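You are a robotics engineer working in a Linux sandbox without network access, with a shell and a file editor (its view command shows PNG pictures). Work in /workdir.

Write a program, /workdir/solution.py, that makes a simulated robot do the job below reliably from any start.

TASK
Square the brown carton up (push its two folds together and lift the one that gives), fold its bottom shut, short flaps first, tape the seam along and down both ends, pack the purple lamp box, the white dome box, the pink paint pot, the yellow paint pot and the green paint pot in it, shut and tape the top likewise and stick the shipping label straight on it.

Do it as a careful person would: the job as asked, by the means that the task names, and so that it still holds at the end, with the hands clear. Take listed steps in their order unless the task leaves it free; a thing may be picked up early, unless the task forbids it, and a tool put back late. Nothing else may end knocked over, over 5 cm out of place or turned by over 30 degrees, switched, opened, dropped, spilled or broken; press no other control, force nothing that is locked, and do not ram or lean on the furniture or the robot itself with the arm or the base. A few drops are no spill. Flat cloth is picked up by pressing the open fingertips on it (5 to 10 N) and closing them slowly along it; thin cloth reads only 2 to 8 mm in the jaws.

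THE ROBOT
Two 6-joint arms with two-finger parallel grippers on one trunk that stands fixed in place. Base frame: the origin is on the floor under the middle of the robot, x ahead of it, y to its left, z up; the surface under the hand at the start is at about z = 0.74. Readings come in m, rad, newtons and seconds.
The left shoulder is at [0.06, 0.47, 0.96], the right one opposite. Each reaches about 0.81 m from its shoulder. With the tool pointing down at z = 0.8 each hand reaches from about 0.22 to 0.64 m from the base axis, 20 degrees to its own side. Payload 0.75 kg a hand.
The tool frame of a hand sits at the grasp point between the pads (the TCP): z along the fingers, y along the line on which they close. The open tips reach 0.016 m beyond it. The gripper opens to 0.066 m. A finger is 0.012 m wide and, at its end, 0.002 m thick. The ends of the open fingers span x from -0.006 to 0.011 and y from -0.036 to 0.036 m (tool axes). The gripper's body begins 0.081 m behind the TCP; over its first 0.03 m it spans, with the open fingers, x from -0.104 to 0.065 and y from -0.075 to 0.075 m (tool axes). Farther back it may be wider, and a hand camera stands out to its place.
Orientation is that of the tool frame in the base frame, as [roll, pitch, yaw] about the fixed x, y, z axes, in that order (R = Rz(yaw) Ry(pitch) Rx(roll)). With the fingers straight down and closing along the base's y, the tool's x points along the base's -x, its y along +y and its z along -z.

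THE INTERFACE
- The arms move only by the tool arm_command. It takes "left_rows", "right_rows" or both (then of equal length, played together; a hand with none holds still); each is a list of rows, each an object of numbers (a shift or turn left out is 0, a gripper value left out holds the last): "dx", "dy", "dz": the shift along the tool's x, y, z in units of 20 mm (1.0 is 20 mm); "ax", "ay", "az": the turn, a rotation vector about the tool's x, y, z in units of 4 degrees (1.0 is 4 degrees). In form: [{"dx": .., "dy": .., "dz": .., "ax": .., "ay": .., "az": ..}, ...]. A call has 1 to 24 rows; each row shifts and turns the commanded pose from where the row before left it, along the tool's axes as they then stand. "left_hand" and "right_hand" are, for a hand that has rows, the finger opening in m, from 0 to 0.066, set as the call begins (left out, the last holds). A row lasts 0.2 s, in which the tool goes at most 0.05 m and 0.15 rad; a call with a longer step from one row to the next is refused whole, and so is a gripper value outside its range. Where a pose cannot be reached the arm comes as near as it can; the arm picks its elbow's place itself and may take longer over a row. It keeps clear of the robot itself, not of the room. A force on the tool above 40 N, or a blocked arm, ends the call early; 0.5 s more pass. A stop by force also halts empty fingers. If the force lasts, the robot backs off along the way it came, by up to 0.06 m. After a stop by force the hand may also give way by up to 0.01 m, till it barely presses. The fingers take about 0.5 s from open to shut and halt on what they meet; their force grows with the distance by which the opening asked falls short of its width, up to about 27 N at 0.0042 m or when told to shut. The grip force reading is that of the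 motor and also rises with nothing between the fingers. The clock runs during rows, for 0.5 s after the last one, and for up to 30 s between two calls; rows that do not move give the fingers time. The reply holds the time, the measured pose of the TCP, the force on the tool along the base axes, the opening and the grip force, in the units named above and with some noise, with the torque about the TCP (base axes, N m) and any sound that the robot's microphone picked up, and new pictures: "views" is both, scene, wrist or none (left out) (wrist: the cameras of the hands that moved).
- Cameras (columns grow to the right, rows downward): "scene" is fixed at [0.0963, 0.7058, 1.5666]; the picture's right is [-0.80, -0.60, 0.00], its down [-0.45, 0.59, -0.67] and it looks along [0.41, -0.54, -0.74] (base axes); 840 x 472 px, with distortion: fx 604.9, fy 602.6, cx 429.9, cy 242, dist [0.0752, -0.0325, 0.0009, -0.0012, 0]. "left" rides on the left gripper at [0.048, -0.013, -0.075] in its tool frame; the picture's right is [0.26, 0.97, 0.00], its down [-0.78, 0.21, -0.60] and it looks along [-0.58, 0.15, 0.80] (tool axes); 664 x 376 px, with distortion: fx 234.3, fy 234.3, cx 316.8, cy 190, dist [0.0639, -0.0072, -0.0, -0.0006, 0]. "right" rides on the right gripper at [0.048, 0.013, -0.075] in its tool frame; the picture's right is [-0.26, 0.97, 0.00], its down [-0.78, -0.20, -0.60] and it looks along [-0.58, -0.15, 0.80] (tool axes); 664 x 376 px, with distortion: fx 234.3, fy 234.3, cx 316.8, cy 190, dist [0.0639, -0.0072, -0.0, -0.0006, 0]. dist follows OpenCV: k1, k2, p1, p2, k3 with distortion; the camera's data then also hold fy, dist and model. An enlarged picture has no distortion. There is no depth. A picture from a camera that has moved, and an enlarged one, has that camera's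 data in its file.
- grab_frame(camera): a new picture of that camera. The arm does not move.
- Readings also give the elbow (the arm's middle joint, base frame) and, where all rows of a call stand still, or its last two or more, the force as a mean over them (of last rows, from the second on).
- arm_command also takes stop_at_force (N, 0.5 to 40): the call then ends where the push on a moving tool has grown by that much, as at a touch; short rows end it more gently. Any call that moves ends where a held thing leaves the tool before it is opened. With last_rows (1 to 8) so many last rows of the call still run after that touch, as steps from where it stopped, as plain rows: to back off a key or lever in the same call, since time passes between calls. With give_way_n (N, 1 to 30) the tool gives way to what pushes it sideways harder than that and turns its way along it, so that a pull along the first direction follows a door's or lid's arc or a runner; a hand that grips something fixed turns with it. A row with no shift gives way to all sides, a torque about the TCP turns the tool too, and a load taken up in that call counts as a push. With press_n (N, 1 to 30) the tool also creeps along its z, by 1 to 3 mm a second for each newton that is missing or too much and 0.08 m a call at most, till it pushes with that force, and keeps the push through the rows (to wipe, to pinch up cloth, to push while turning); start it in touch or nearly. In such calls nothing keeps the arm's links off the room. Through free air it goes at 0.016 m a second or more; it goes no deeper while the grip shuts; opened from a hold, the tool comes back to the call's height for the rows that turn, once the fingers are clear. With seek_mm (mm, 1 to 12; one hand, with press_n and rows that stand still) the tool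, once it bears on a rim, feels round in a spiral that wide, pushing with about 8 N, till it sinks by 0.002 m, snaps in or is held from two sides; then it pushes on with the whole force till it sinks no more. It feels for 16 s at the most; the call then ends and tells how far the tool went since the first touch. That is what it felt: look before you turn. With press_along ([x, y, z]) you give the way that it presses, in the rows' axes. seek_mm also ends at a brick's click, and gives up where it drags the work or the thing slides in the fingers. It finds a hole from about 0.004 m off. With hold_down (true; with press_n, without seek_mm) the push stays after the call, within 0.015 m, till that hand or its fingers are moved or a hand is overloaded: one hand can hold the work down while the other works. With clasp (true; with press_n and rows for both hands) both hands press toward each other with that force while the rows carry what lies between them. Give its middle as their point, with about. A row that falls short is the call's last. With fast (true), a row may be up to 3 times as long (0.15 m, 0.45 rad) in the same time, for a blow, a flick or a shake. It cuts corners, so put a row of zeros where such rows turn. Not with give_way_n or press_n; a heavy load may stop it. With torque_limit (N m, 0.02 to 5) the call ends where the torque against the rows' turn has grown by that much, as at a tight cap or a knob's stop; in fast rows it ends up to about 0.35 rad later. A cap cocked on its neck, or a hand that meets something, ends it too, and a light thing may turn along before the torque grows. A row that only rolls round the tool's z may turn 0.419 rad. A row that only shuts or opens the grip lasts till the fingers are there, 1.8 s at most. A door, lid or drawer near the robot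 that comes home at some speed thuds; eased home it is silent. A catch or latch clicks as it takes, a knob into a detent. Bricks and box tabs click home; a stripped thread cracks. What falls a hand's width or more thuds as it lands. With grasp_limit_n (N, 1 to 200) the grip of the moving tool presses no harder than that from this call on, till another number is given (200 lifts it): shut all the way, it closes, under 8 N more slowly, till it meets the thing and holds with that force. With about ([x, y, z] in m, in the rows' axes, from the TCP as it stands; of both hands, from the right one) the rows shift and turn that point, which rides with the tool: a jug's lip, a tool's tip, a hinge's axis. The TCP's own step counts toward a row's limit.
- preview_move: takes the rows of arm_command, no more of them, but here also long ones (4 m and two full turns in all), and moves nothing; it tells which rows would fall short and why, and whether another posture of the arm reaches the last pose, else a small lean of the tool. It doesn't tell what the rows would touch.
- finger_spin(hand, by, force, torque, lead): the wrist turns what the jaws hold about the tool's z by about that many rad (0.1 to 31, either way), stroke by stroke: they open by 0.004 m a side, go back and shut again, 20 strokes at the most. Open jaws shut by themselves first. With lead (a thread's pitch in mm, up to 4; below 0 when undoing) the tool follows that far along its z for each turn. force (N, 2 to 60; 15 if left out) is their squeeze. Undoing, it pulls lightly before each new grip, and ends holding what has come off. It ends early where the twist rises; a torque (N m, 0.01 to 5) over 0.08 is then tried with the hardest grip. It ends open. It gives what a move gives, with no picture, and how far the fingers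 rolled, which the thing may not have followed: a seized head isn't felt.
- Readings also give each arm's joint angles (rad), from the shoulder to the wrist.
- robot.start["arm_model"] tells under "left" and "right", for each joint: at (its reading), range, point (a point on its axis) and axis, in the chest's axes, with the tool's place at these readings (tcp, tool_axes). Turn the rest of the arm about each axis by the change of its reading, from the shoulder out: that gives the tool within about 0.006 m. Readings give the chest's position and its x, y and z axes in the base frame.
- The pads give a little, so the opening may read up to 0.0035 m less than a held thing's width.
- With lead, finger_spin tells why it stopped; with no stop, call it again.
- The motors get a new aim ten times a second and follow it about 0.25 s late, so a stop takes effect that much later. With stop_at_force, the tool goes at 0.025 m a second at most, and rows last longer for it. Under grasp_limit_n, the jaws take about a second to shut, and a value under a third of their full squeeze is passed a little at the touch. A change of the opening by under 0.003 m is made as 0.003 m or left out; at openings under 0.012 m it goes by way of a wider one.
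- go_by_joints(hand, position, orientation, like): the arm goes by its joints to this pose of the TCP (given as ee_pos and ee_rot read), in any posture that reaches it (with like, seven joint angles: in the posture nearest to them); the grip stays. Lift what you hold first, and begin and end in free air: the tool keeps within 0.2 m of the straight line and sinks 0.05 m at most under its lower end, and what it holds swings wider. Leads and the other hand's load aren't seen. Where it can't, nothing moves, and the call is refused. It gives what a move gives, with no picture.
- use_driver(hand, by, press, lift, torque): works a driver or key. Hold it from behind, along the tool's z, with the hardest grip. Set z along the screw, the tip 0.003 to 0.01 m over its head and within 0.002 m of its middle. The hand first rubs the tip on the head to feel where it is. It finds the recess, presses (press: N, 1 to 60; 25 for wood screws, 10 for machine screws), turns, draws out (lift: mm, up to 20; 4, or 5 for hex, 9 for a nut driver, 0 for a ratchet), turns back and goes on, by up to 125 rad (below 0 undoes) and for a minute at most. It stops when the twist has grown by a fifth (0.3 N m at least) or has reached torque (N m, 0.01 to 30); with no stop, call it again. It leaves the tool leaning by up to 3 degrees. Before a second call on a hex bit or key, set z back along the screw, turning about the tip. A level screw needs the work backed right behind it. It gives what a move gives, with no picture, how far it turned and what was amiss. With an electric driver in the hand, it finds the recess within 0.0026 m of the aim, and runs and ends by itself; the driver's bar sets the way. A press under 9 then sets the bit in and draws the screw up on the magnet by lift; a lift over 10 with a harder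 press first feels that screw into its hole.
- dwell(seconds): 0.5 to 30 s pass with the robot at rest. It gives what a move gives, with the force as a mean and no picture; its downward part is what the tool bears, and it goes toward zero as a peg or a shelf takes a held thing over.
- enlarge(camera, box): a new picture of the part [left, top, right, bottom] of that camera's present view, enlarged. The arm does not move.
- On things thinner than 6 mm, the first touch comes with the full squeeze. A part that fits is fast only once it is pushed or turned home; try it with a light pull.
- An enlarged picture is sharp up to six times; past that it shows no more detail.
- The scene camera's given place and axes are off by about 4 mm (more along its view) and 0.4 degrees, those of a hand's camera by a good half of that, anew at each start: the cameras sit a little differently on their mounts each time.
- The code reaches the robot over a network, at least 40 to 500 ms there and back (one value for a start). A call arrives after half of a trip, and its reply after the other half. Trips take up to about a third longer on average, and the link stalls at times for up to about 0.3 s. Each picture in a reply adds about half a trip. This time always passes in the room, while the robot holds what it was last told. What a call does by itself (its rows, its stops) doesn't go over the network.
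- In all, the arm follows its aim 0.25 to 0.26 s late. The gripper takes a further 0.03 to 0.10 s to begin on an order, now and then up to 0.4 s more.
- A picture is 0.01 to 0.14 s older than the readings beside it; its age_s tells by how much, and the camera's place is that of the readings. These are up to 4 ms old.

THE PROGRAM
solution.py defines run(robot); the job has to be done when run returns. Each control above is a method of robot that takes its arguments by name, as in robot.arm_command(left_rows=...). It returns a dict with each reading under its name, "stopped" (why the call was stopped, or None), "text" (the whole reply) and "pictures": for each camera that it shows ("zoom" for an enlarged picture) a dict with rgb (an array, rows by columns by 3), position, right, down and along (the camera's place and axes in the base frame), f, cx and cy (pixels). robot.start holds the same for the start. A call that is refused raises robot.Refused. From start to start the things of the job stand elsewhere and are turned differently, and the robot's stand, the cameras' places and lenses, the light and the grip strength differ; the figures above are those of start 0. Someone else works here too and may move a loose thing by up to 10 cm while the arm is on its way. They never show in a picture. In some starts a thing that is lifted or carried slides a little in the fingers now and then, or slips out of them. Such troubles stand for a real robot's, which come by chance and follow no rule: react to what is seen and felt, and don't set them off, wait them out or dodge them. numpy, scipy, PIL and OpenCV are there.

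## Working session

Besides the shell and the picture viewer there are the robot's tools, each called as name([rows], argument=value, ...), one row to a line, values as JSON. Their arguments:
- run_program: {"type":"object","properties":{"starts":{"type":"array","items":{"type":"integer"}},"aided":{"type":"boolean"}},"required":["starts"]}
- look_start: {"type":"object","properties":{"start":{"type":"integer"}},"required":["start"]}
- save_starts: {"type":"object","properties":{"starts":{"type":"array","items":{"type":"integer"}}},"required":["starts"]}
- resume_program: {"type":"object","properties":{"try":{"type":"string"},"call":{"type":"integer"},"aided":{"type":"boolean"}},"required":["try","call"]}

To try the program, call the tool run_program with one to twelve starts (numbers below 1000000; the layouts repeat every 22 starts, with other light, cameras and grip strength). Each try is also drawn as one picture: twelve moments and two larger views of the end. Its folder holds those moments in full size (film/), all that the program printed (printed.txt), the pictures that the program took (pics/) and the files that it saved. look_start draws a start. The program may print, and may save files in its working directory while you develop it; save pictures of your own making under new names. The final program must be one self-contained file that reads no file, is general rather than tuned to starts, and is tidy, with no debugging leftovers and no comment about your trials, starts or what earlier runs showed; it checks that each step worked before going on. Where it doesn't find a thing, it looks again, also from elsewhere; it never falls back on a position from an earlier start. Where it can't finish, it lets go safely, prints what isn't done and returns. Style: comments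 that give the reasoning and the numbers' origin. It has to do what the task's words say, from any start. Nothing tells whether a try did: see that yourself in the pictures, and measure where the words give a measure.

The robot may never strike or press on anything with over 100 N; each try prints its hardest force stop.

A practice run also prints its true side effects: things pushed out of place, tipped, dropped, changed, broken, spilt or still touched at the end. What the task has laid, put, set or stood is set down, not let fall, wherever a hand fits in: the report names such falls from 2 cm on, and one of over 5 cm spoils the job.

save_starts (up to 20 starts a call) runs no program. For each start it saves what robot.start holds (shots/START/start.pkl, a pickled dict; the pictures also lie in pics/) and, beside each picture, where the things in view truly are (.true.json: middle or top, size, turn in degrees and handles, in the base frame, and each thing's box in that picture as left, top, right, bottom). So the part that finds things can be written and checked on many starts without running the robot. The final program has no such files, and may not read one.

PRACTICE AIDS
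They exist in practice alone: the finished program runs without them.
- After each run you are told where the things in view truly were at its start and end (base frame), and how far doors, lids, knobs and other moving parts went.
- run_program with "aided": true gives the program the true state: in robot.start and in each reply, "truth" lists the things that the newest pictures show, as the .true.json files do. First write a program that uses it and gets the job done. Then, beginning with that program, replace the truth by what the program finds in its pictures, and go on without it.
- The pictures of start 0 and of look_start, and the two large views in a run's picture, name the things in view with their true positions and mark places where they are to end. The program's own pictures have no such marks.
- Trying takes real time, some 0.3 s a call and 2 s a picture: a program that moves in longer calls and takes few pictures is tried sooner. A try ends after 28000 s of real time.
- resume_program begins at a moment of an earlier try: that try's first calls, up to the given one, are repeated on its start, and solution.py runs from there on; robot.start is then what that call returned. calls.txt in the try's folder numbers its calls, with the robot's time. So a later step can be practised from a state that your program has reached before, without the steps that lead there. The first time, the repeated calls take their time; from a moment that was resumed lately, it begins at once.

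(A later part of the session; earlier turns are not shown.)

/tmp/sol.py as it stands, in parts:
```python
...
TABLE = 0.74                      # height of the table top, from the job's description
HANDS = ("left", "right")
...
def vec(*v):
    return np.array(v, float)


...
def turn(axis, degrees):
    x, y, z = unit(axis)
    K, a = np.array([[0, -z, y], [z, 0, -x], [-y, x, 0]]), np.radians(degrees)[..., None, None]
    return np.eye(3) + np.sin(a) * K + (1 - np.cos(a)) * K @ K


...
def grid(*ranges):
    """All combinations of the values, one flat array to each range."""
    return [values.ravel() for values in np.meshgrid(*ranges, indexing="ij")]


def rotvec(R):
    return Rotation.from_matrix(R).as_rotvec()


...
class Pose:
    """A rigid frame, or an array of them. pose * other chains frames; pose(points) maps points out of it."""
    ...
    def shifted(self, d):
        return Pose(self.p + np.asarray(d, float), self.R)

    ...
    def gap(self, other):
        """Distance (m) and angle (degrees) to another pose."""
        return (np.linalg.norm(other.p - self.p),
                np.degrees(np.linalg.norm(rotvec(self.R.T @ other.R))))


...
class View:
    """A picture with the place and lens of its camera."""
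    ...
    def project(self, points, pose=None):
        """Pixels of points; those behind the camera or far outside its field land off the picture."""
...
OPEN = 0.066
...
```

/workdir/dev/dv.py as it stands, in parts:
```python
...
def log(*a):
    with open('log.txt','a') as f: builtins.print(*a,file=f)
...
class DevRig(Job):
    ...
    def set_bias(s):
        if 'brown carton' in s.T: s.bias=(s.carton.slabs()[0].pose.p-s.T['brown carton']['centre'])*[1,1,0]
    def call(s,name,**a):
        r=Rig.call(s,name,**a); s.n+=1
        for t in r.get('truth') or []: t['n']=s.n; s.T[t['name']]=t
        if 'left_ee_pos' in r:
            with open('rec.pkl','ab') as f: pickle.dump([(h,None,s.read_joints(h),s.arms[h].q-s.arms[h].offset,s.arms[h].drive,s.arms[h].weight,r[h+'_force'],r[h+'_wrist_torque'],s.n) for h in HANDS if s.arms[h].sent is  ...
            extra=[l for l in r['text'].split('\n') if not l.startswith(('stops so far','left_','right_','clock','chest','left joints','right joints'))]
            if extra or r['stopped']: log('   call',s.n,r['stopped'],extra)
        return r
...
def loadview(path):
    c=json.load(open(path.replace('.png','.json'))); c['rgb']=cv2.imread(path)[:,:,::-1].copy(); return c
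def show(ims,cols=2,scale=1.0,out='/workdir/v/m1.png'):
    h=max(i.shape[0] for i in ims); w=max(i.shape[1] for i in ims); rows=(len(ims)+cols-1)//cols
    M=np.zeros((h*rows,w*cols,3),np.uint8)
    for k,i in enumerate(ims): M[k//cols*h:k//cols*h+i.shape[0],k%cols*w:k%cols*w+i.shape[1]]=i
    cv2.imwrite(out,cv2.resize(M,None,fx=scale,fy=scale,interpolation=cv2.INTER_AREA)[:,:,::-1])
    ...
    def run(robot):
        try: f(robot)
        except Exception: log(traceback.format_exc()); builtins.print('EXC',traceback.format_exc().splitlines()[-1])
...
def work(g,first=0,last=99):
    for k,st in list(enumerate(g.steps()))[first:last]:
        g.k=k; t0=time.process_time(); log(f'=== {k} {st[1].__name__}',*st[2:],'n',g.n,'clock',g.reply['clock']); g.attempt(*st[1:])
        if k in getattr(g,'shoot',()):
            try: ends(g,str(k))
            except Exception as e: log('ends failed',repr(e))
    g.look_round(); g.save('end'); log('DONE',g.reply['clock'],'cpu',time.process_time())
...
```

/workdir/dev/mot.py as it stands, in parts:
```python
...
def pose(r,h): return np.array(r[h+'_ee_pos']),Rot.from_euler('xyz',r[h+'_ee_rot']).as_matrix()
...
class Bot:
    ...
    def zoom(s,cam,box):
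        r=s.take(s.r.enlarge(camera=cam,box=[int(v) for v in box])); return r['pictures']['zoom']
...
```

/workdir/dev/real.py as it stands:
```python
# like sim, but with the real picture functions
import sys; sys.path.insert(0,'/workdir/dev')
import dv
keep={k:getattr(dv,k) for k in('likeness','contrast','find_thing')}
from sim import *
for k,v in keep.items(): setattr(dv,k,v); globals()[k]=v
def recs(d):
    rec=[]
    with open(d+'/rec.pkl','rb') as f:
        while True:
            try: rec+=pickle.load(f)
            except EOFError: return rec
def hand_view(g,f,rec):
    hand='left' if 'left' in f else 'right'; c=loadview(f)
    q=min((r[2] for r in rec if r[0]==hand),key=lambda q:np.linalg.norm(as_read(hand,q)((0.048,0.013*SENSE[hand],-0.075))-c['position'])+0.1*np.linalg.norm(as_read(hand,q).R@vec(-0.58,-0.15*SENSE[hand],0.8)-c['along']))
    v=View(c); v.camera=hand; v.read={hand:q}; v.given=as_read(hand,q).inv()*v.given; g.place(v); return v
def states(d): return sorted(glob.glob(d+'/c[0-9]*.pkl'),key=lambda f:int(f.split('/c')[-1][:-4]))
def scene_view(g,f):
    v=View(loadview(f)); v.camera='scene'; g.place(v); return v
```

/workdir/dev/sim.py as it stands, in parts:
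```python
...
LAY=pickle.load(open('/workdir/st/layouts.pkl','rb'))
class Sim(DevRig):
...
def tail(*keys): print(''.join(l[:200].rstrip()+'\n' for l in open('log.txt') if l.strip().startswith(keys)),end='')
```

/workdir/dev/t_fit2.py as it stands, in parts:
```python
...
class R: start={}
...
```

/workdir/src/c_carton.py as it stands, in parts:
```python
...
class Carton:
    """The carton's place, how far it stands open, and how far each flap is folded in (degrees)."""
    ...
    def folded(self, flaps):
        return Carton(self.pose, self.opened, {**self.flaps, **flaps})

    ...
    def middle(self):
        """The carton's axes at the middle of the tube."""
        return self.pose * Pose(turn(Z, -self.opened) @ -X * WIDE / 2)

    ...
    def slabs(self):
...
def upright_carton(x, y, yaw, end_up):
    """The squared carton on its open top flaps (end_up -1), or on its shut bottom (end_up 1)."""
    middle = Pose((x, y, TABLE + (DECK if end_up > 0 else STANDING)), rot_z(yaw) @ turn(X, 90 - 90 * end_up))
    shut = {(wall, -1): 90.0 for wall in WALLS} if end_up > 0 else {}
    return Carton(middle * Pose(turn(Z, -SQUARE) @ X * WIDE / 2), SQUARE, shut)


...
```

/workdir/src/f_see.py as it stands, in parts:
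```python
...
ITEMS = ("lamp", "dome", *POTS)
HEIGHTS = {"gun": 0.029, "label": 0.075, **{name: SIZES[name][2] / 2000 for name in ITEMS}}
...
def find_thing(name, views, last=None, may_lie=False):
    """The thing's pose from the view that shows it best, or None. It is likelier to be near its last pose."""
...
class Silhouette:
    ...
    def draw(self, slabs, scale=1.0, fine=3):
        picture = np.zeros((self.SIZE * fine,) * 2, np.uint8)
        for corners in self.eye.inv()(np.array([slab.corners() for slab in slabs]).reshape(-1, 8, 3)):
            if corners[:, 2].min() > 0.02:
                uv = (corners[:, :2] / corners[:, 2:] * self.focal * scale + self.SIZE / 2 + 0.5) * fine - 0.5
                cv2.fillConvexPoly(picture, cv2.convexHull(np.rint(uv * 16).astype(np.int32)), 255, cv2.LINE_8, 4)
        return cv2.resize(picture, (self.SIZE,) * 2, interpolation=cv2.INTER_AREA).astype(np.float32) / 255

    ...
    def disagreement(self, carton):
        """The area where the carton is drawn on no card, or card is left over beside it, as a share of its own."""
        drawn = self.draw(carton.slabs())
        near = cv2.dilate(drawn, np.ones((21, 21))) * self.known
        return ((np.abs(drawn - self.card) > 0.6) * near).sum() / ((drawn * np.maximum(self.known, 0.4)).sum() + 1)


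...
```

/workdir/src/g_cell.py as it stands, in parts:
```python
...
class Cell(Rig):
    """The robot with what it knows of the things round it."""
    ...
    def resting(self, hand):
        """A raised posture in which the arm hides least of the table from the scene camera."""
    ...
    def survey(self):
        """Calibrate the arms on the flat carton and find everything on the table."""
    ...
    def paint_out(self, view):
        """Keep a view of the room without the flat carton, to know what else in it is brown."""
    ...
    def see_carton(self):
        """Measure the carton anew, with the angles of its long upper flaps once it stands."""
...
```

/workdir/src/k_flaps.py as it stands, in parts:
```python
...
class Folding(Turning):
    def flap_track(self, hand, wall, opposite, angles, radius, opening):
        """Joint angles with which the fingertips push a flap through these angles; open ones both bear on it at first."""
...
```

```bash
cd /workdir/dev; cat > /tmp/t75.py <<'EOF'
import sys; sys.path.insert(0,'/workdir/dev')
from sim import *
import traceback
def mk(k,front,yaw,things,flaps):
    open('log.txt','w'); g=Sim(k)
    c=upright_carton(0,0,np.radians(yaw+180),1); c.pose=c.pose.shifted((vec(*front,0)-c.slabs()[0].pose.p)*[1,1,0]); g.carton=c.folded(flaps)
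    for n,p in things.items():
        if p is None: g.things.pop(n)
        else: g.things[n]=Pose(vec(*p[:2],TABLE+HEIGHTS[n]),turn(Z,p[2]))
    print(g.carton.middle.p,g.edge,{n:np.round(p.p,3) for n,p in g.things.items()})
    return g
if __name__=='__main__':
  for g,f in ((mk(9,(0.453,0.056),-42,dict(lamp=(0.333,-0.468,-89),pink=(0.417,0.336,0)),{}),'splay'),
            (mk(14,(0.475,0.05),-45,dict.fromkeys(ITEMS),{('front',1):-43,('back',1):-43,('left',1):90,('right',1):90}),'fold_long_flaps')):
    try: getattr(g,f)(); print('ok')
    except Trouble: print(traceback.format_exc()[-900:])
    tail('flap')
EOF
python /tmp/t75.py; python - <<'EOF'
from dv import *
a=sorted(glob.glob('/workdir/runs/101_start75/pics/*zoom.png'))[-6]; b=sorted(glob.glob('/workdir/runs/101_start80/pics/*zoom.png'))[-6]
print(a,b); show([loadview(a)['rgb'],loadview(b)['rgb']],2,0.9)
EOF
```

```text
[ 0.3959 -0.0096  0.793 ] 0.2834524534936729 {'lamp': array([ 0.333, -0.468,  0.756]), 'dome': array([ 0.392, -0.649,  0.76 ]), 'pink': array([0.417, 0.336, 0.76 ]), 'yellow': array([0.308, 0.322, 0.76 ]), 'green': array([0.52 , 0.418, 0.76 ]), 'label': array([0.5  , 0.211, 0.815]), 'gun': array([ 0.543, -0.467,  0.769]), 'feeder': array([0.5  , 0.211, 0.815]), 'notice': array([0.72, 0.  , 0.74])}
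[ 0.4145 -0.0126  0.793 ] 0.31301883872179975 {'label': array([0.595, 0.208, 0.815]), 'gun': array([ 0.635, -0.384,  0.769]), 'feeder': array([0.595, 0.208, 0.815]), 'notice': array([ 0.785, -0.02 ,  0.74 ])}
ok
flap left front 5.33 [[-0.3, 0.2, -1.0], [-0.3, 0.1, -1.0], [-0.3, -0.0, -1.0], [-0.2, -0.0, -1.0], [-0.2, -0.0, -1.0], [-0.1, 0.1, -1.0], [-0.1, 0.2, -1.0]]
flap right back 6.24 [[-0.3, -0.2, -1.0], [-0.3, -0.1, -1.0], [-0.3, 0.0, -1.0], [-0.2, 0.0, -1.0], [-0.2, 0.0, -1.0], [-0.1, 0.0, -1.0], [-0.1, 0.0, -1.0]]
ok
flap left front 5.33 [[-0.3, 0.2, -1.0], [-0.3, 0.1, -1.0], [-0.3, -0.0, -1.0], [-0.2, -0.0, -1.0], [-0.2, -0.0, -1.0], [-0.1, 0.1, -1.0], [-0.1, 0.2, -1.0]]
flap right back 6.24 [[-0.3, -0.2, -1.0], [-0.3, -0.1, -1.0], [-0.3, 0.0, -1.0], [-0.2, 0.0, -1.0], [-0.2, 0.0, -1.0], [-0.1, 0.0, -1.0], [-0.1, 0.0, -1.0]]
flap left front 1.32 [[-0.5, 0.6, -0.6], [-0.4, 0.7, -0.5], [-0.4, 0.7, -0.5], [-0.4, 0.7, -0.5], [-0.4, 0.7, -0.5], [-0.4, 0.7, -0.5], [-0.3, 0.6, -0.7], [-0.3, 0.6, -0.7], [-0.3, 0.6, -0.7]]
flap right back 1.31 [[-0.2, -0.6, -0.8], [-0.2, -0.6, -0.8], [-0.2, -0.6, -0.8], [-0.2, -0.6, -0.8], [-0.2, -0.6, -0.8], [-0.2, -0.6, -0.8], [-0.2, -0.6, -0.8], [-0.2, -0.6, -0.8], [-0.2, -0.6, -0.8]
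/workdir/runs/101_start75/pics/330_zoom.png /workdir/runs/101_start80/pics/491_zoom.png
```

View /workdir/v/m1.png

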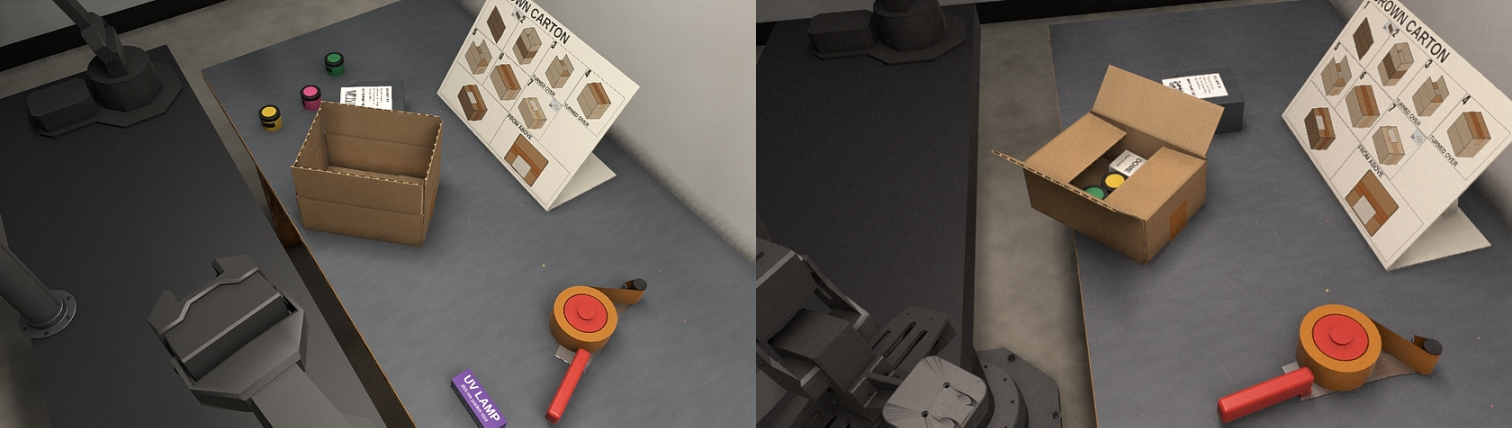

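```bash
cd /workdir/dev; cat > /tmp/t75b.py <<'EOF'
import sys; sys.path.insert(0,'/workdir/dev'); sys.path.insert(0,'/tmp')
from real import *
for st,k in ((75,9),(80,14)):
    L=LAY[k]; fs=sorted(glob.glob(f'/workdir/runs/101_start{st}/pics/*zoom.png'))
    last=Pose(*L['things']['label']); print(st,last.p)
    ids=[int(f.split('/')[-1][:3]) for f in fs]
    for i in range(4,len(fs)-2):
        if ids[i+2]==ids[i]+2 and not (i+3<len(fs) and ids[i+3]==ids[i]+3):
            vs=[View(loadview(f)) for f in fs[i+1:i+3]]
            for v in vs: v.pose=v.given
            s=find_thing('label',vs,last); print(' ',ids[i],s and (np.round((s.p-last.p)*1000),round(s.gap(last)[1])))
            if s and s.gap(last)[0]>0.007: last=s
EOF
python /tmp/t75b.py
```

```text
75 [0.5   0.211 0.815]
  72 (array([5., 8., 0.]), 0)
  138 (array([0., 0., 0.]), 0)
  154 None
  175 None
  190 (array([0., 0., 0.]), 0)
  262 (array([0., 1., 0.]), 1)
  299 None
  333 (array([1., 0., 0.]), 1)
80 [0.595 0.208 0.815]
  126 None
  142 None
  177 (array([10.,  9.,  0.]), 0)
  253 (array([0., 0., 0.]), 0)
  292 None
  305 (array([0., 0., 0.]), 0)
  323 (array([0., 0., 0.]), 0)
  348 (array([0., 0., 0.]), 0)
  375 (array([0., 1., 0.]), 1)
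  400 (array([0., 1., 0.]), 1)
  425 (array([0., 1., 0.]), 1)
  451 (array([0., 1., 0.]), 1)
  459 (array([1., 0., 0.]), 0)
  494 (array([0., 1., 0.]), 1)
```

```bash
cd /workdir/dev; cat > off.py <<'EOF'
# offline look at pictures of an unaided run, with the camera as given
import sys; sys.path.insert(0,'/workdir/dev')
from real import *
import traceback
def plain(f):
    v=View(loadview(f)); v.camera='scene'; v.pose=v.given; return v
def mk(run,front,yaw,things,flaps,end=1,opened=89):
    st=int(run.split('start')[1]); P=f'/workdir/runs/{run}/pics/'
    open('log.txt','w'); g=Sim(st%22); g.scene=plain(P+'000_scene.png'); g.rests={h:g.resting(h) for h in HANDS}
    for h,a in g.arms.items(): a.q=g.rests[h]
    g.call('x'); g.paint_out(plain(sorted(glob.glob(P+'*scene.png'))[1])); g.P=P
    c=upright_carton(0,0,np.radians(yaw+180),end); c.opened=opened; c.pose=c.pose.shifted((vec(*front,0)-c.slabs()[0].pose.p)*[1,1,0]); g.carton=c.folded(flaps)
    for n,p in things.items():
        if p is None: g.things.pop(n)
        else: g.things[n]=Pose(vec(*p[:2],TABLE+HEIGHTS[n]),turn(Z,p[2]))
    return g
def see(g,n):
    g.look=lambda *a,**k: plain(g.P+f'{n:03d}_zoom.png'); g.saw=lambda v,s,c:setattr(g,'last',(v,s,c)); c0=g.carton
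    try: Cell.see_carton(g)
    except Trouble as e: print(e)
    v,s,c=g.last; print(n,f'd={s.disagreement(c):.3f}',np.round((c.middle.p-c0.middle.p)*1000),np.round(np.degrees(rotvec(c.pose.R@c0.pose.R.T)),1),round(c.opened,1),{k[0][0]:round(a) for k,a in c.flaps.items() if k[1]==c.end_up})
    row,col=grid(*[(np.arange(512)-256)/s.focal/2]*2); uv=v.project(s.eye(np.c_[col,row,0*row+1])).reshape(512,512,2).astype(np.float32)
    rgb=cv2.remap(v.rgb,uv,None,cv2.INTER_LINEAR); rgb=np.clip(255*(rgb/255)**0.7,0,255).astype(np.uint8)
    m=cv2.resize((np.dstack([s.card,s.draw(c.slabs()),1-s.known])*255).astype(np.uint8),(512,512))
    return [rgb[70:430,80:440],m[70:430,80:440]]
EOF
cat > /tmp/t.py <<'EOF'
import sys; sys.path.insert(0,'/workdir/dev')
from off import *
ims=[]
g=mk('101_start75',(0.453,0.056),-42,dict(lamp=(0.333,-0.468,-89),pink=(0.417,0.336,0)),{})
print([f[-12:-9] for f in sorted(glob.glob(g.P+'*zoom.png'))][-24:])
for n in (299,): ims+=see(g,n)
for n in (333,): ims+=see(g,n)
g=mk('101_start80',(0.475,0.05),-45,dict.fromkeys(ITEMS),{('front',1):-43,('back',1):-43,('left',1):90,('right',1):90})
print([f[-12:-9] for f in sorted(glob.glob(g.P+'*zoom.png'))][-27:])
for n in (459,494): ims+=see(g,n)
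show(ims,4)
EOF
python /tmp/t.py
```

```text
['300', '301', '305', '315', '316', '317', '318', '319', '320', '321', '322', '323', '324', '325', '326', '327', '328', '329', '330', '331', '332', '333', '334', '335']
299 d=0.022 [53. 30.  0.] [ 0.   0.  17.5] 89.4 {'f': -3, 'l': 0, 'b': 0, 'r': 0}
333 d=0.031 [-52. -24.   0.] [  0.    0.  -17.7] 91.2 {'f': -3, 'l': 0, 'b': 0, 'r': 0}
['452', '453', '459', '460', '461', '466', '476', '477', '478', '479', '480', '481', '482', '483', '484', '485', '486', '487', '488', '489', '490', '491', '492', '493', '494', '495', '496']
the carton is not as it should be
459 d=0.157 [-0. -0. 93.] [ 66.3 -60.9   3.8] 90.6 {'f': -43, 'l': 90, 'b': -43, 'r': 90}
494 d=0.029 [-31.  10.   0.] [ 0.   0.  -0.3] 90.1 {'f': -41, 'l': 90, 'b': -55, 'r': 90}
```

View /workdir/v/m1.png

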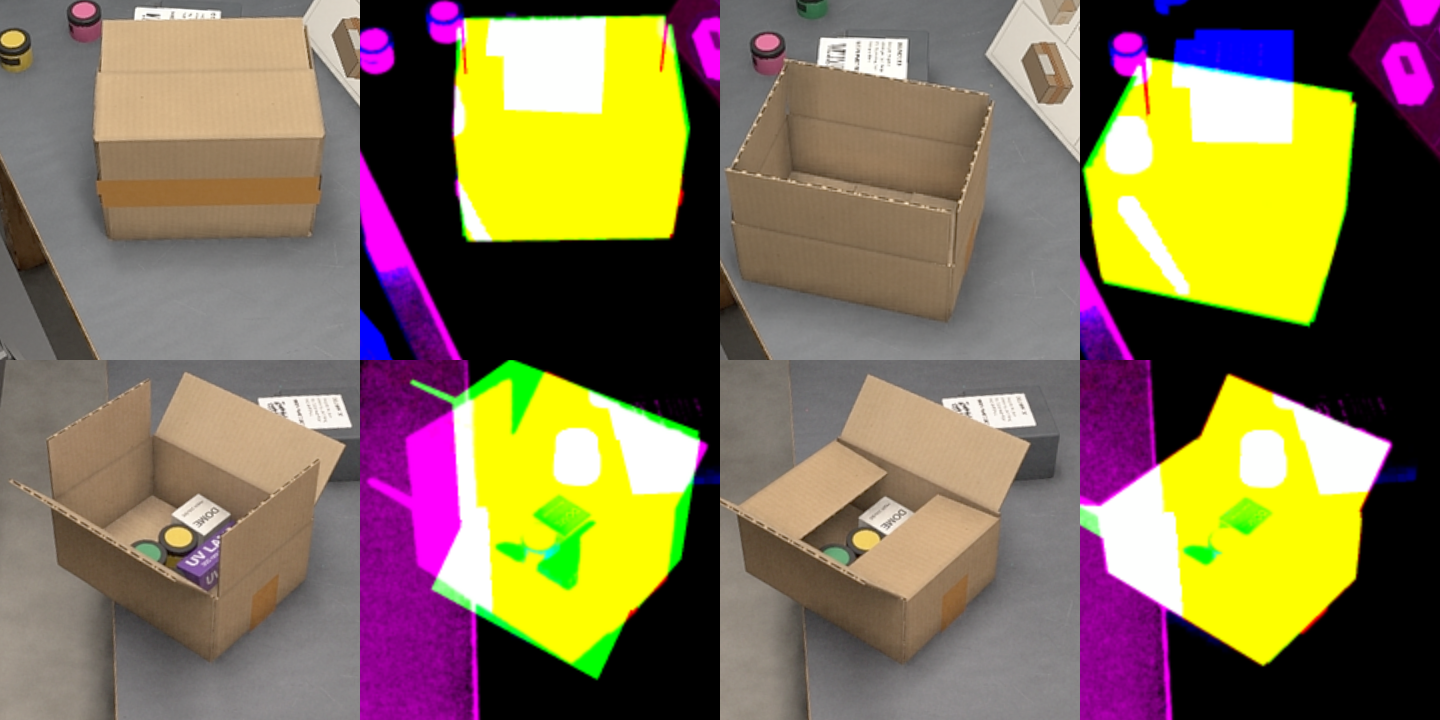

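```bash
cd /workdir/dev; cat > /tmp/t.py <<'EOF'
import sys; sys.path.insert(0,'/workdir/dev')
from off import *
g=mk('101_start75',(0.453,0.056),-42,dict(lamp=(0.333,-0.468,-89),pink=(0.417,0.336,0)),{})
c0=g.carton
def tr(tag,ang=(0,-20,-40,-60,-78),r=0.062,op=OPEN):
    open('log.txt','w')
    try: g.flap_track('left','front','back',ang,r,op); print(tag,open('log.txt').read()[:30].strip())
    except Trouble as e: print(tag,e)
for op in (87,89,91.5,93,96):
    g.carton=Carton(c0.pose,op,c0.flaps); tr(op)
for f in (6,15,25,40,60):
    g.carton=c0.folded({('left',1):f}); tr(('left',f))
g.carton=c0
for j in range(6):
    for s in (-1,1):
        g.left.offset=np.eye(6)[j]*s*0.08; tr((j,s))
g.left.offset=np.zeros(6)
for d in ((0.01,0),(0,0.01),(0.01,0.01),(0.02,0.02)):
    g.carton=Carton(c0.pose.shifted((*d,0)),89,c0.flaps); tr(d)
g=mk('101_start80',(0.475,0.05),-45,dict.fromkeys(ITEMS),{('front',1):-43,('back',1):-43,('left',1):90,('right',1):90})
for s in (-43,-50,-55,-60,-70): tr(s,(*np.arange(s - 5, -14, 15), -5, 20, 45, 70, 97),0.06,0.0)
EOF
python /tmp/t.py
```

```text
87 flap left front 5.48 [[-0.3, 0
89 flap left front 5.33 [[-0.3, 0
91.5 flap left front 5.36 [[-0.3, 0
93 flap left front 5.48 [[-0.3, 0
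96 flap left front 5.98 [[-0.3, 0
('left', 6) flap left front 5.33 [[-0.3, 0
('left', 15) flap left front 5.33 [[-0.3, 0
('left', 25) flap left front 5.33 [[-0.3, 0
('left', 40) flap left front 5.72 [[-0.3, 0
('left', 60) flap left front 5.92 [[-0.3, 0
(0, -1) flap left front 5.33 [[-0.3, 0
(0, 1) flap left front 5.33 [[-0.3, 0
(1, -1) flap left front 5.33 [[-0.3, 0
(1, 1) flap left front 5.33 [[-0.3, 0
(2, -1) flap left front 5.33 [[-0.3, 0
(2, 1) flap left front 5.36 [[-0.3, 0
(3, -1) flap left front 5.33 [[-0.3, 0
(3, 1) flap left front 5.33 [[-0.3, 0
(4, -1) flap left front 5.33 [[-0.3, 0
(4, 1) flap left front 5.33 [[-0.3, 0
(5, -1) flap left front 5.33 [[-0.3, 0
(5, 1) flap left front 5.33 [[-0.3, 0
(0.01, 0) flap left front 5.34 [[-0.3, 0
(0, 0.01) flap left front 1.8 [[-0.3, 0.
(0.01, 0.01) flap left front 5.33 [[-0.3, 0
(0.02, 0.02) flap left front 5.33 [[-0.3, 0
-43 flap left front 1.32 [[-0.5, 0
-50 flap left front 1.27 [[-0.5, 0
-55 flap left front 1.25 [[-0.5, 0
-60 flap left front 1.06 [[-0.6, 0
-70 the left hand finds no room
```

```bash
cd /workdir; cat > solution.py <<'EOF'
import sys; sys.path.insert(0,'/workdir/dev')
from dv import *
@guarded
def run(robot):
    g=DevRig(robot)
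    g.survey(); g.set_bias(); log('bias',g.bias,g.edge)
    y=g.scene.given.p[1]
    work(g,0,4 if y>0 else 9 if y>-0.75 else 16)
EOF
```

```text
(no output)
```

run_program(starts=[60,75,80], aided=true)

```text
start 60: the program ran to its end; ended at 515 s after 189 calls; force stops 1, the hardest at 40 N; side effects: none; picture: runs/102_start60/film.png
truly, at the start (base frame, m): brown carton middle [0.4, 0.094, 0.742], turned -82.0 degrees; purple lamp box middle [0.35, -0.272, 0.756], turned -84.0 degrees; brown carton inside top [0.356, 0.088, 0.828], turned -82.0 degrees; white dome box middle [0.366, -0.396, 0.76], turned 116.0 degrees; pink paint pot middle [0.57, 0.545, 0.76], turned -175.0 degrees; yellow paint pot middle [0.428, 0.547, 0.76], turned -60.0 degrees; green paint pot middle [0.374, 0.341, 0.76], turned -52.0 degrees; shipping label middle [0.553, 0.357, 0.815], turned -89.0 degrees; brown carton left wall middle [0.395, 0.129, 0.749], turned to 2.0 degrees (shut 90.0, open 0.0); brown carton left bottom flap middle [0.306, 0.116, 0.749], turned to 0.0 degrees (shut 90.0, open 0.0); brown carton back bottom flap middle [0.331, -0.087, 0.752], turned to 0.0 degrees (shut 90.0, open 0.0); brown carton left top flap middle [0.484, 0.142, 0.749], turned to 0.0 degrees (shut 90.0, open 0.0); label feeder middle [0.579, 0.358, 0.777], turned -89.0 degrees; brown carton front bottom flap middle [0.307, 0.081, 0.742], turned to 0.0 degrees (shut 90.0, open 0.0); brown carton back wall middle [0.424, -0.074, 0.752], turned to 178.0 degrees (shut 90.0, open 0.0); brown carton front top flap middle [0.493, 0.107, 0.742], turned to 0.0 degrees (shut 90.0, open 0.0)
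truly, at the end (base frame, m): brown carton middle [0.35, -0.129, 0.876], turned -42.0 degrees; purple lamp box middle [0.337, -0.278, 0.756], turned 1.0 degrees; brown carton inside top [0.408, -0.064, 0.921], turned -42.0 degrees; white dome box middle [0.366, -0.396, 0.76], turned 116.0 degrees; pink paint pot middle [0.57, 0.545, 0.76], turned -175.0 degrees; yellow paint pot middle [0.428, 0.547, 0.76], turned -60.0 degrees; green paint pot middle [0.374, 0.341, 0.76], turned -52.0 degrees; shipping label middle [0.553, 0.357, 0.815], turned -89.0 degrees; brown carton left bottom flap middle [0.344, -0.007, 0.946], turned to 58.4 degrees (shut 90.0, open 0.0); brown carton right bottom flap middle [0.466, -0.116, 0.921], turned to 93.0 degrees (shut 90.0, open 0.0); brown carton front bottom flap middle [0.35, -0.129, 0.97], turned to -0.5 degrees (shut 90.0, open 0.0); brown carton right wall middle [0.499, -0.144, 0.876], turned to 90.4 degrees (shut 90.0, open 0.0); brown carton back bottom flap middle [0.465, 0.002, 0.97], turned to 0.0 degrees (shut 90.0, open 0.0); brown carton left wall middle [0.316, 0.018, 0.876], turned to 90.4 degrees (shut 90.0, open 0.0); brown carton back wall middle [0.465, 0.002, 0.876], turned to 89.6 degrees (shut 90.0, open 0.0); brown carton left top flap middle [0.316, 0.018, 0.787], turned to -0.0 degrees (shut 90.0, open 0.0)
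truly, parts that move: brown carton left wall turns from 90 (shut) to 0 (open) degrees: 2 at the start, 2 to 135 on the way, 90.4 at the end; brown carton left bottom flap turns from 90 (shut) to 0 (open) degrees: 0 at the start, 0 to 99.7 on the way, 58.4 at the end; brown carton back bottom flap turns from 90 (shut) to 0 (open) degrees: 0 at the start, -5.6 to 3 on the way, 0 at the end; brown carton left top flap turns from 90 (shut) to 0 (open) degrees: 0 at the start, 0 to 0 on the way, -0 at the end; brown carton front bottom flap turns from 90 (shut) to 0 (open) degrees: 0 at the start, -0.5 to 0.1 on the way, -0.5 at the end; brown carton back wall turns from 90 (shut) to 0 (open) degrees: 178 at the start, 45 to 178 on the way, 89.6 at the end; brown carton front top flap turns from 90 (shut) to 0 (open) degrees: 0 at the start, 0 to 1.4 on the way, 1.4 at the end; brown carton back top flap turns from 90 (shut) to 0 (open) degrees: 0 at the start, -3.1 to 0 on the way, -3.1 at the end
/workdir/dev/dv.py:125: UserWarning: Optimal rotation is not uniquely or poorly defined for the given sets of vectors.
  a,b=np.array(a),np.array(b); R=Rotation.align_vectors(b-b.mean(0),a-a.mean(0))[0].as_matrix()
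Trouble: the carton is not as it should be.
Trouble: the carton is not as it should be.
Trouble: the carton is not as it should be.
Trouble: the carton was moved.
Trouble: the carton was moved.
Trouble: a move was stopped (stopped in row 3 (left hand): the force on the tool passed its limit at 40 N (the readings are from after the stop); the commanded pose is now the measured one).
Trouble: a flap does not give.
EXC dv.Trouble: the step failed each time

start 75: the program ran to its end; ended at 883 s after 331 calls; force stops 0; side effects: none; picture: runs/102_start75/film.png
truly, at the start (base frame, m): purple lamp box middle [0.344, -0.387, 0.756], turned -90.0 degrees; brown carton inside top [0.426, -0.03, 0.828], turned -85.0 degrees; white dome box middle [0.392, -0.649, 0.76], turned -106.0 degrees; pink paint pot middle [0.347, 0.178, 0.76], turned 170.0 degrees; yellow paint pot middle [0.308, 0.322, 0.76], turned -103.0 degrees; green paint pot middle [0.52, 0.418, 0.76], turned -148.0 degrees; shipping label middle [0.5, 0.211, 0.815], turned -119.0 degrees; brown carton back bottom flap middle [0.391, -0.204, 0.752], turned to 0.0 degrees (shut 90.0, open 0.0); brown carton front bottom flap middle [0.377, -0.034, 0.742], turned to 0.0 degrees (shut 90.0, open 0.0); brown carton back wall middle [0.485, -0.196, 0.752], turned to 178.0 degrees (shut 90.0, open 0.0); brown carton left bottom flap middle [0.378, 0.001, 0.749], turned to 0.0 degrees (shut 90.0, open 0.0); brown carton left wall middle [0.468, 0.009, 0.749], turned to 2.0 degrees (shut 90.0, open 0.0); brown carton back top flap middle [0.578, -0.188, 0.752], turned to 0.0 degrees (shut 90.0, open 0.0); label feeder middle [0.523, 0.199, 0.777], turned -119.0 degrees; brown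 carton front top flap middle [0.564, -0.019, 0.742], turned to 0.0 degrees (shut 90.0, open 0.0); brown carton left top flap middle [0.557, 0.016, 0.749], turned to 0.0 degrees (shut 90.0, open 0.0)
truly, at the end (base frame, m): brown carton middle [0.455, 0.053, 0.792], turned -42.0 degrees; purple lamp box middle [0.441, -0.009, 0.763], turned -132.0 degrees; brown carton inside top [0.397, -0.012, 0.748], turned -42.0 degrees; white dome box middle [0.392, -0.649, 0.76], turned -106.0 degrees; pink paint pot middle [0.418, 0.335, 0.76], turned -163.0 degrees; yellow paint pot middle [0.308, 0.322, 0.76], turned -103.0 degrees; green paint pot middle [0.52, 0.418, 0.76], turned -148.0 degrees; shipping label middle [0.5, 0.211, 0.815], turned -119.0 degrees; brown carton left top flap middle [0.305, 0.07, 0.882], turned to 0.0 degrees (shut 90.0, open 0.0); label feeder middle [0.523, 0.199, 0.777], turned -119.0 degrees; brown carton front top flap middle [0.475, 0.075, 0.874], turned to -43.9 degrees (shut 90.0, open 0.0)
truly, parts that move: brown carton back bottom flap turns from 90 (shut) to 0 (open) degrees: 0 at the start, -2.4 to 90.5 on the way, 90 at the end; brown carton front bottom flap turns from 90 (shut) to 0 (open) degrees: 0 at the start, 0 to 90.4 on the way, 90 at the end; brown carton back wall turns from 90 (shut) to 0 (open) degrees: 178 at the start, 45 to 178 on the way, 89 at the end; brown carton left bottom flap turns from 90 (shut) to 0 (open) degrees: 0 at the start, 0 to 154.4 on the way, 90.2 at the end; brown carton left wall turns from 90 (shut) to 0 (open) degrees: 2 at the start, 2 to 135 on the way, 91 at the end; brown carton back top flap turns from 90 (shut) to 0 (open) degrees: 0 at the start, -70.8 to 0.6 on the way,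 -40.8 at the end; brown carton front top flap turns from 90 (shut) to 0 (open) degrees: 0 at the start, -75.6 to 4.9 on the way, -43.9 at the end; brown carton left top flap turns from 90 (shut) to 0 (open) degrees: 0 at the start, 0 to 0 on the way, 0 at the end
/workdir/dev/dv.py:125: RuntimeWarning: Mean of empty slice.
  a,b=np.array(a),np.array(b); R=Rotation.align_vectors(b-b.mean(0),a-a.mean(0))[0].as_matrix()
  ret = ret.dtype.type(ret / rcount)
Trouble: the pink was moved.
Trouble: a move was stopped (stopped in row 6 (left hand): the held thing left the tool; the commanded pose is now the measured one).

start 80: the program ran to its end; ended at 1146 s after 457 calls; force stops 0; side effects: none; picture: runs/102_start80/film.png
truly, at the start (base frame, m): brown carton middle [0.461, -0.016, 0.742], turned -74.0 degrees; purple lamp box middle [0.374, -0.372, 0.756], turned 80.0 degrees; brown carton inside top [0.419, -0.029, 0.828], turned -74.0 degrees; white dome box middle [0.411, -0.52, 0.76], turned -127.0 degrees; pink paint pot middle [0.545, 0.371, 0.76], turned 33.0 degrees; yellow paint pot middle [0.477, 0.191, 0.76], turned -132.0 degrees; green paint pot middle [0.487, 0.466, 0.76], turned 47.0 degrees; shipping label middle [0.595, 0.208, 0.815], turned -90.0 degrees; brown carton front bottom flap middle [0.371, -0.042, 0.742], turned to 0.0 degrees (shut 90.0, open 0.0); brown carton left bottom flap middle [0.365, -0.007, 0.749], turned to 0.0 degrees (shut 90.0, open 0.0); brown carton back bottom flap middle [0.419, -0.205, 0.752], turned to 0.0 degrees (shut 90.0, open 0.0); brown carton left wall middle [0.451, 0.018, 0.749], turned to 2.0 degrees (shut 90.0, open 0.0); brown carton right bottom flap middle [0.432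, -0.238, 0.745], turned to -0.0 degrees (shut 90.0, open 0.0); brown carton back wall middle [0.509, -0.179, 0.752], turned to 178.0 degrees (shut 90.0, open 0.0); brown carton right wall middle [0.519, -0.213, 0.745], turned to 2.0 degrees (shut 90.0, open 0.0); brown carton left top flap middle [0.538, 0.043, 0.749], turned to 0.0 degrees (shut 90.0, open 0.0)
truly, at the end (base frame, m): brown carton middle [0.475, 0.053, 0.792], turned -45.0 degrees; purple lamp box middle [0.454, -0.011, 0.763], turned 45.0 degrees; brown carton inside top [0.414, -0.008, 0.748], turned -45.0 degrees; white dome box middle [0.441, 0.048, 0.766], turned -135.0 degrees; pink paint pot middle [0.386, -0.067, 0.766], turned -101.0 degrees; yellow paint pot middle [0.41, 0.008, 0.765], turned 114.0 degrees; green paint pot middle [0.371, -0.018, 0.766], turned 86.0 degrees; shipping label middle [0.595, 0.208, 0.815], turned -90.0 degrees; brown carton front top flap middle [0.496, 0.074, 0.875], turned to -42.3 degrees (shut 90.0, open 0.0); brown carton left top flap middle [0.357, 0.048, 0.834], turned to 96.2 degrees (shut 90.0, open 0.0); brown carton left wall middle [0.327, 0.079, 0.792], turned to 90.9 degrees (shut 90.0, open 0.0)
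truly, parts that move: brown carton front bottom flap turns from 90 (shut) to 0 (open) degrees: 0 at the start, 0 to 90.4 on the way, 90.1 at the end; brown carton left bottom flap turns from 90 (shut) to 0 (open) degrees: 0 at the start, 0 to 153.3 on the way, 89.7 at the end; brown carton back bottom flap turns from 90 (shut) to 0 (open) degrees: 0 at the start, -2.4 to 90.4 on the way, 90 at the end; brown carton left wall turns from 90 (shut) to 0 (open) degrees: 2 at the start, 2 to 94 on the way, 90.9 at the end; brown carton right bottom flap turns from 90 (shut) to 0 (open) degrees: -0 at the start, -0 to 152.2 on the way, 89.7 at the end; brown carton back wall turns from 90 (shut) to 0 (open) degrees: 178 at the start, 45 to 178 on the way, 89.1 at the end; brown carton right wall turns from 90 (shut) to 0 (open) degrees: 2 at the start, 2 to 135 on the way, 90.9 at the end; brown carton left top flap turns from 90 (shut) to 0 (open) degrees: 0 at the start, 0 to 157.3 on the way, 96.2 at the end
/workdir/dev/dv.py:125: RuntimeWarning: Mean of empty slice.
  a,b=np.array(a),np.array(b); R=Rotation.align_vectors(b-b.mean(0),a-a.mean(0))[0].as_matrix()
  ret = ret.dtype.type(ret / rcount)
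Trouble: the left hand finds no room.
Trouble: the left hand finds no room.
Trouble: the left hand finds no room.
Trouble: the left hand finds no room.
Trouble: the left hand finds no room.
Trouble: the left hand finds no room.
Trouble: the left hand finds no room.
EXC dv.Trouble: the step failed each time
```

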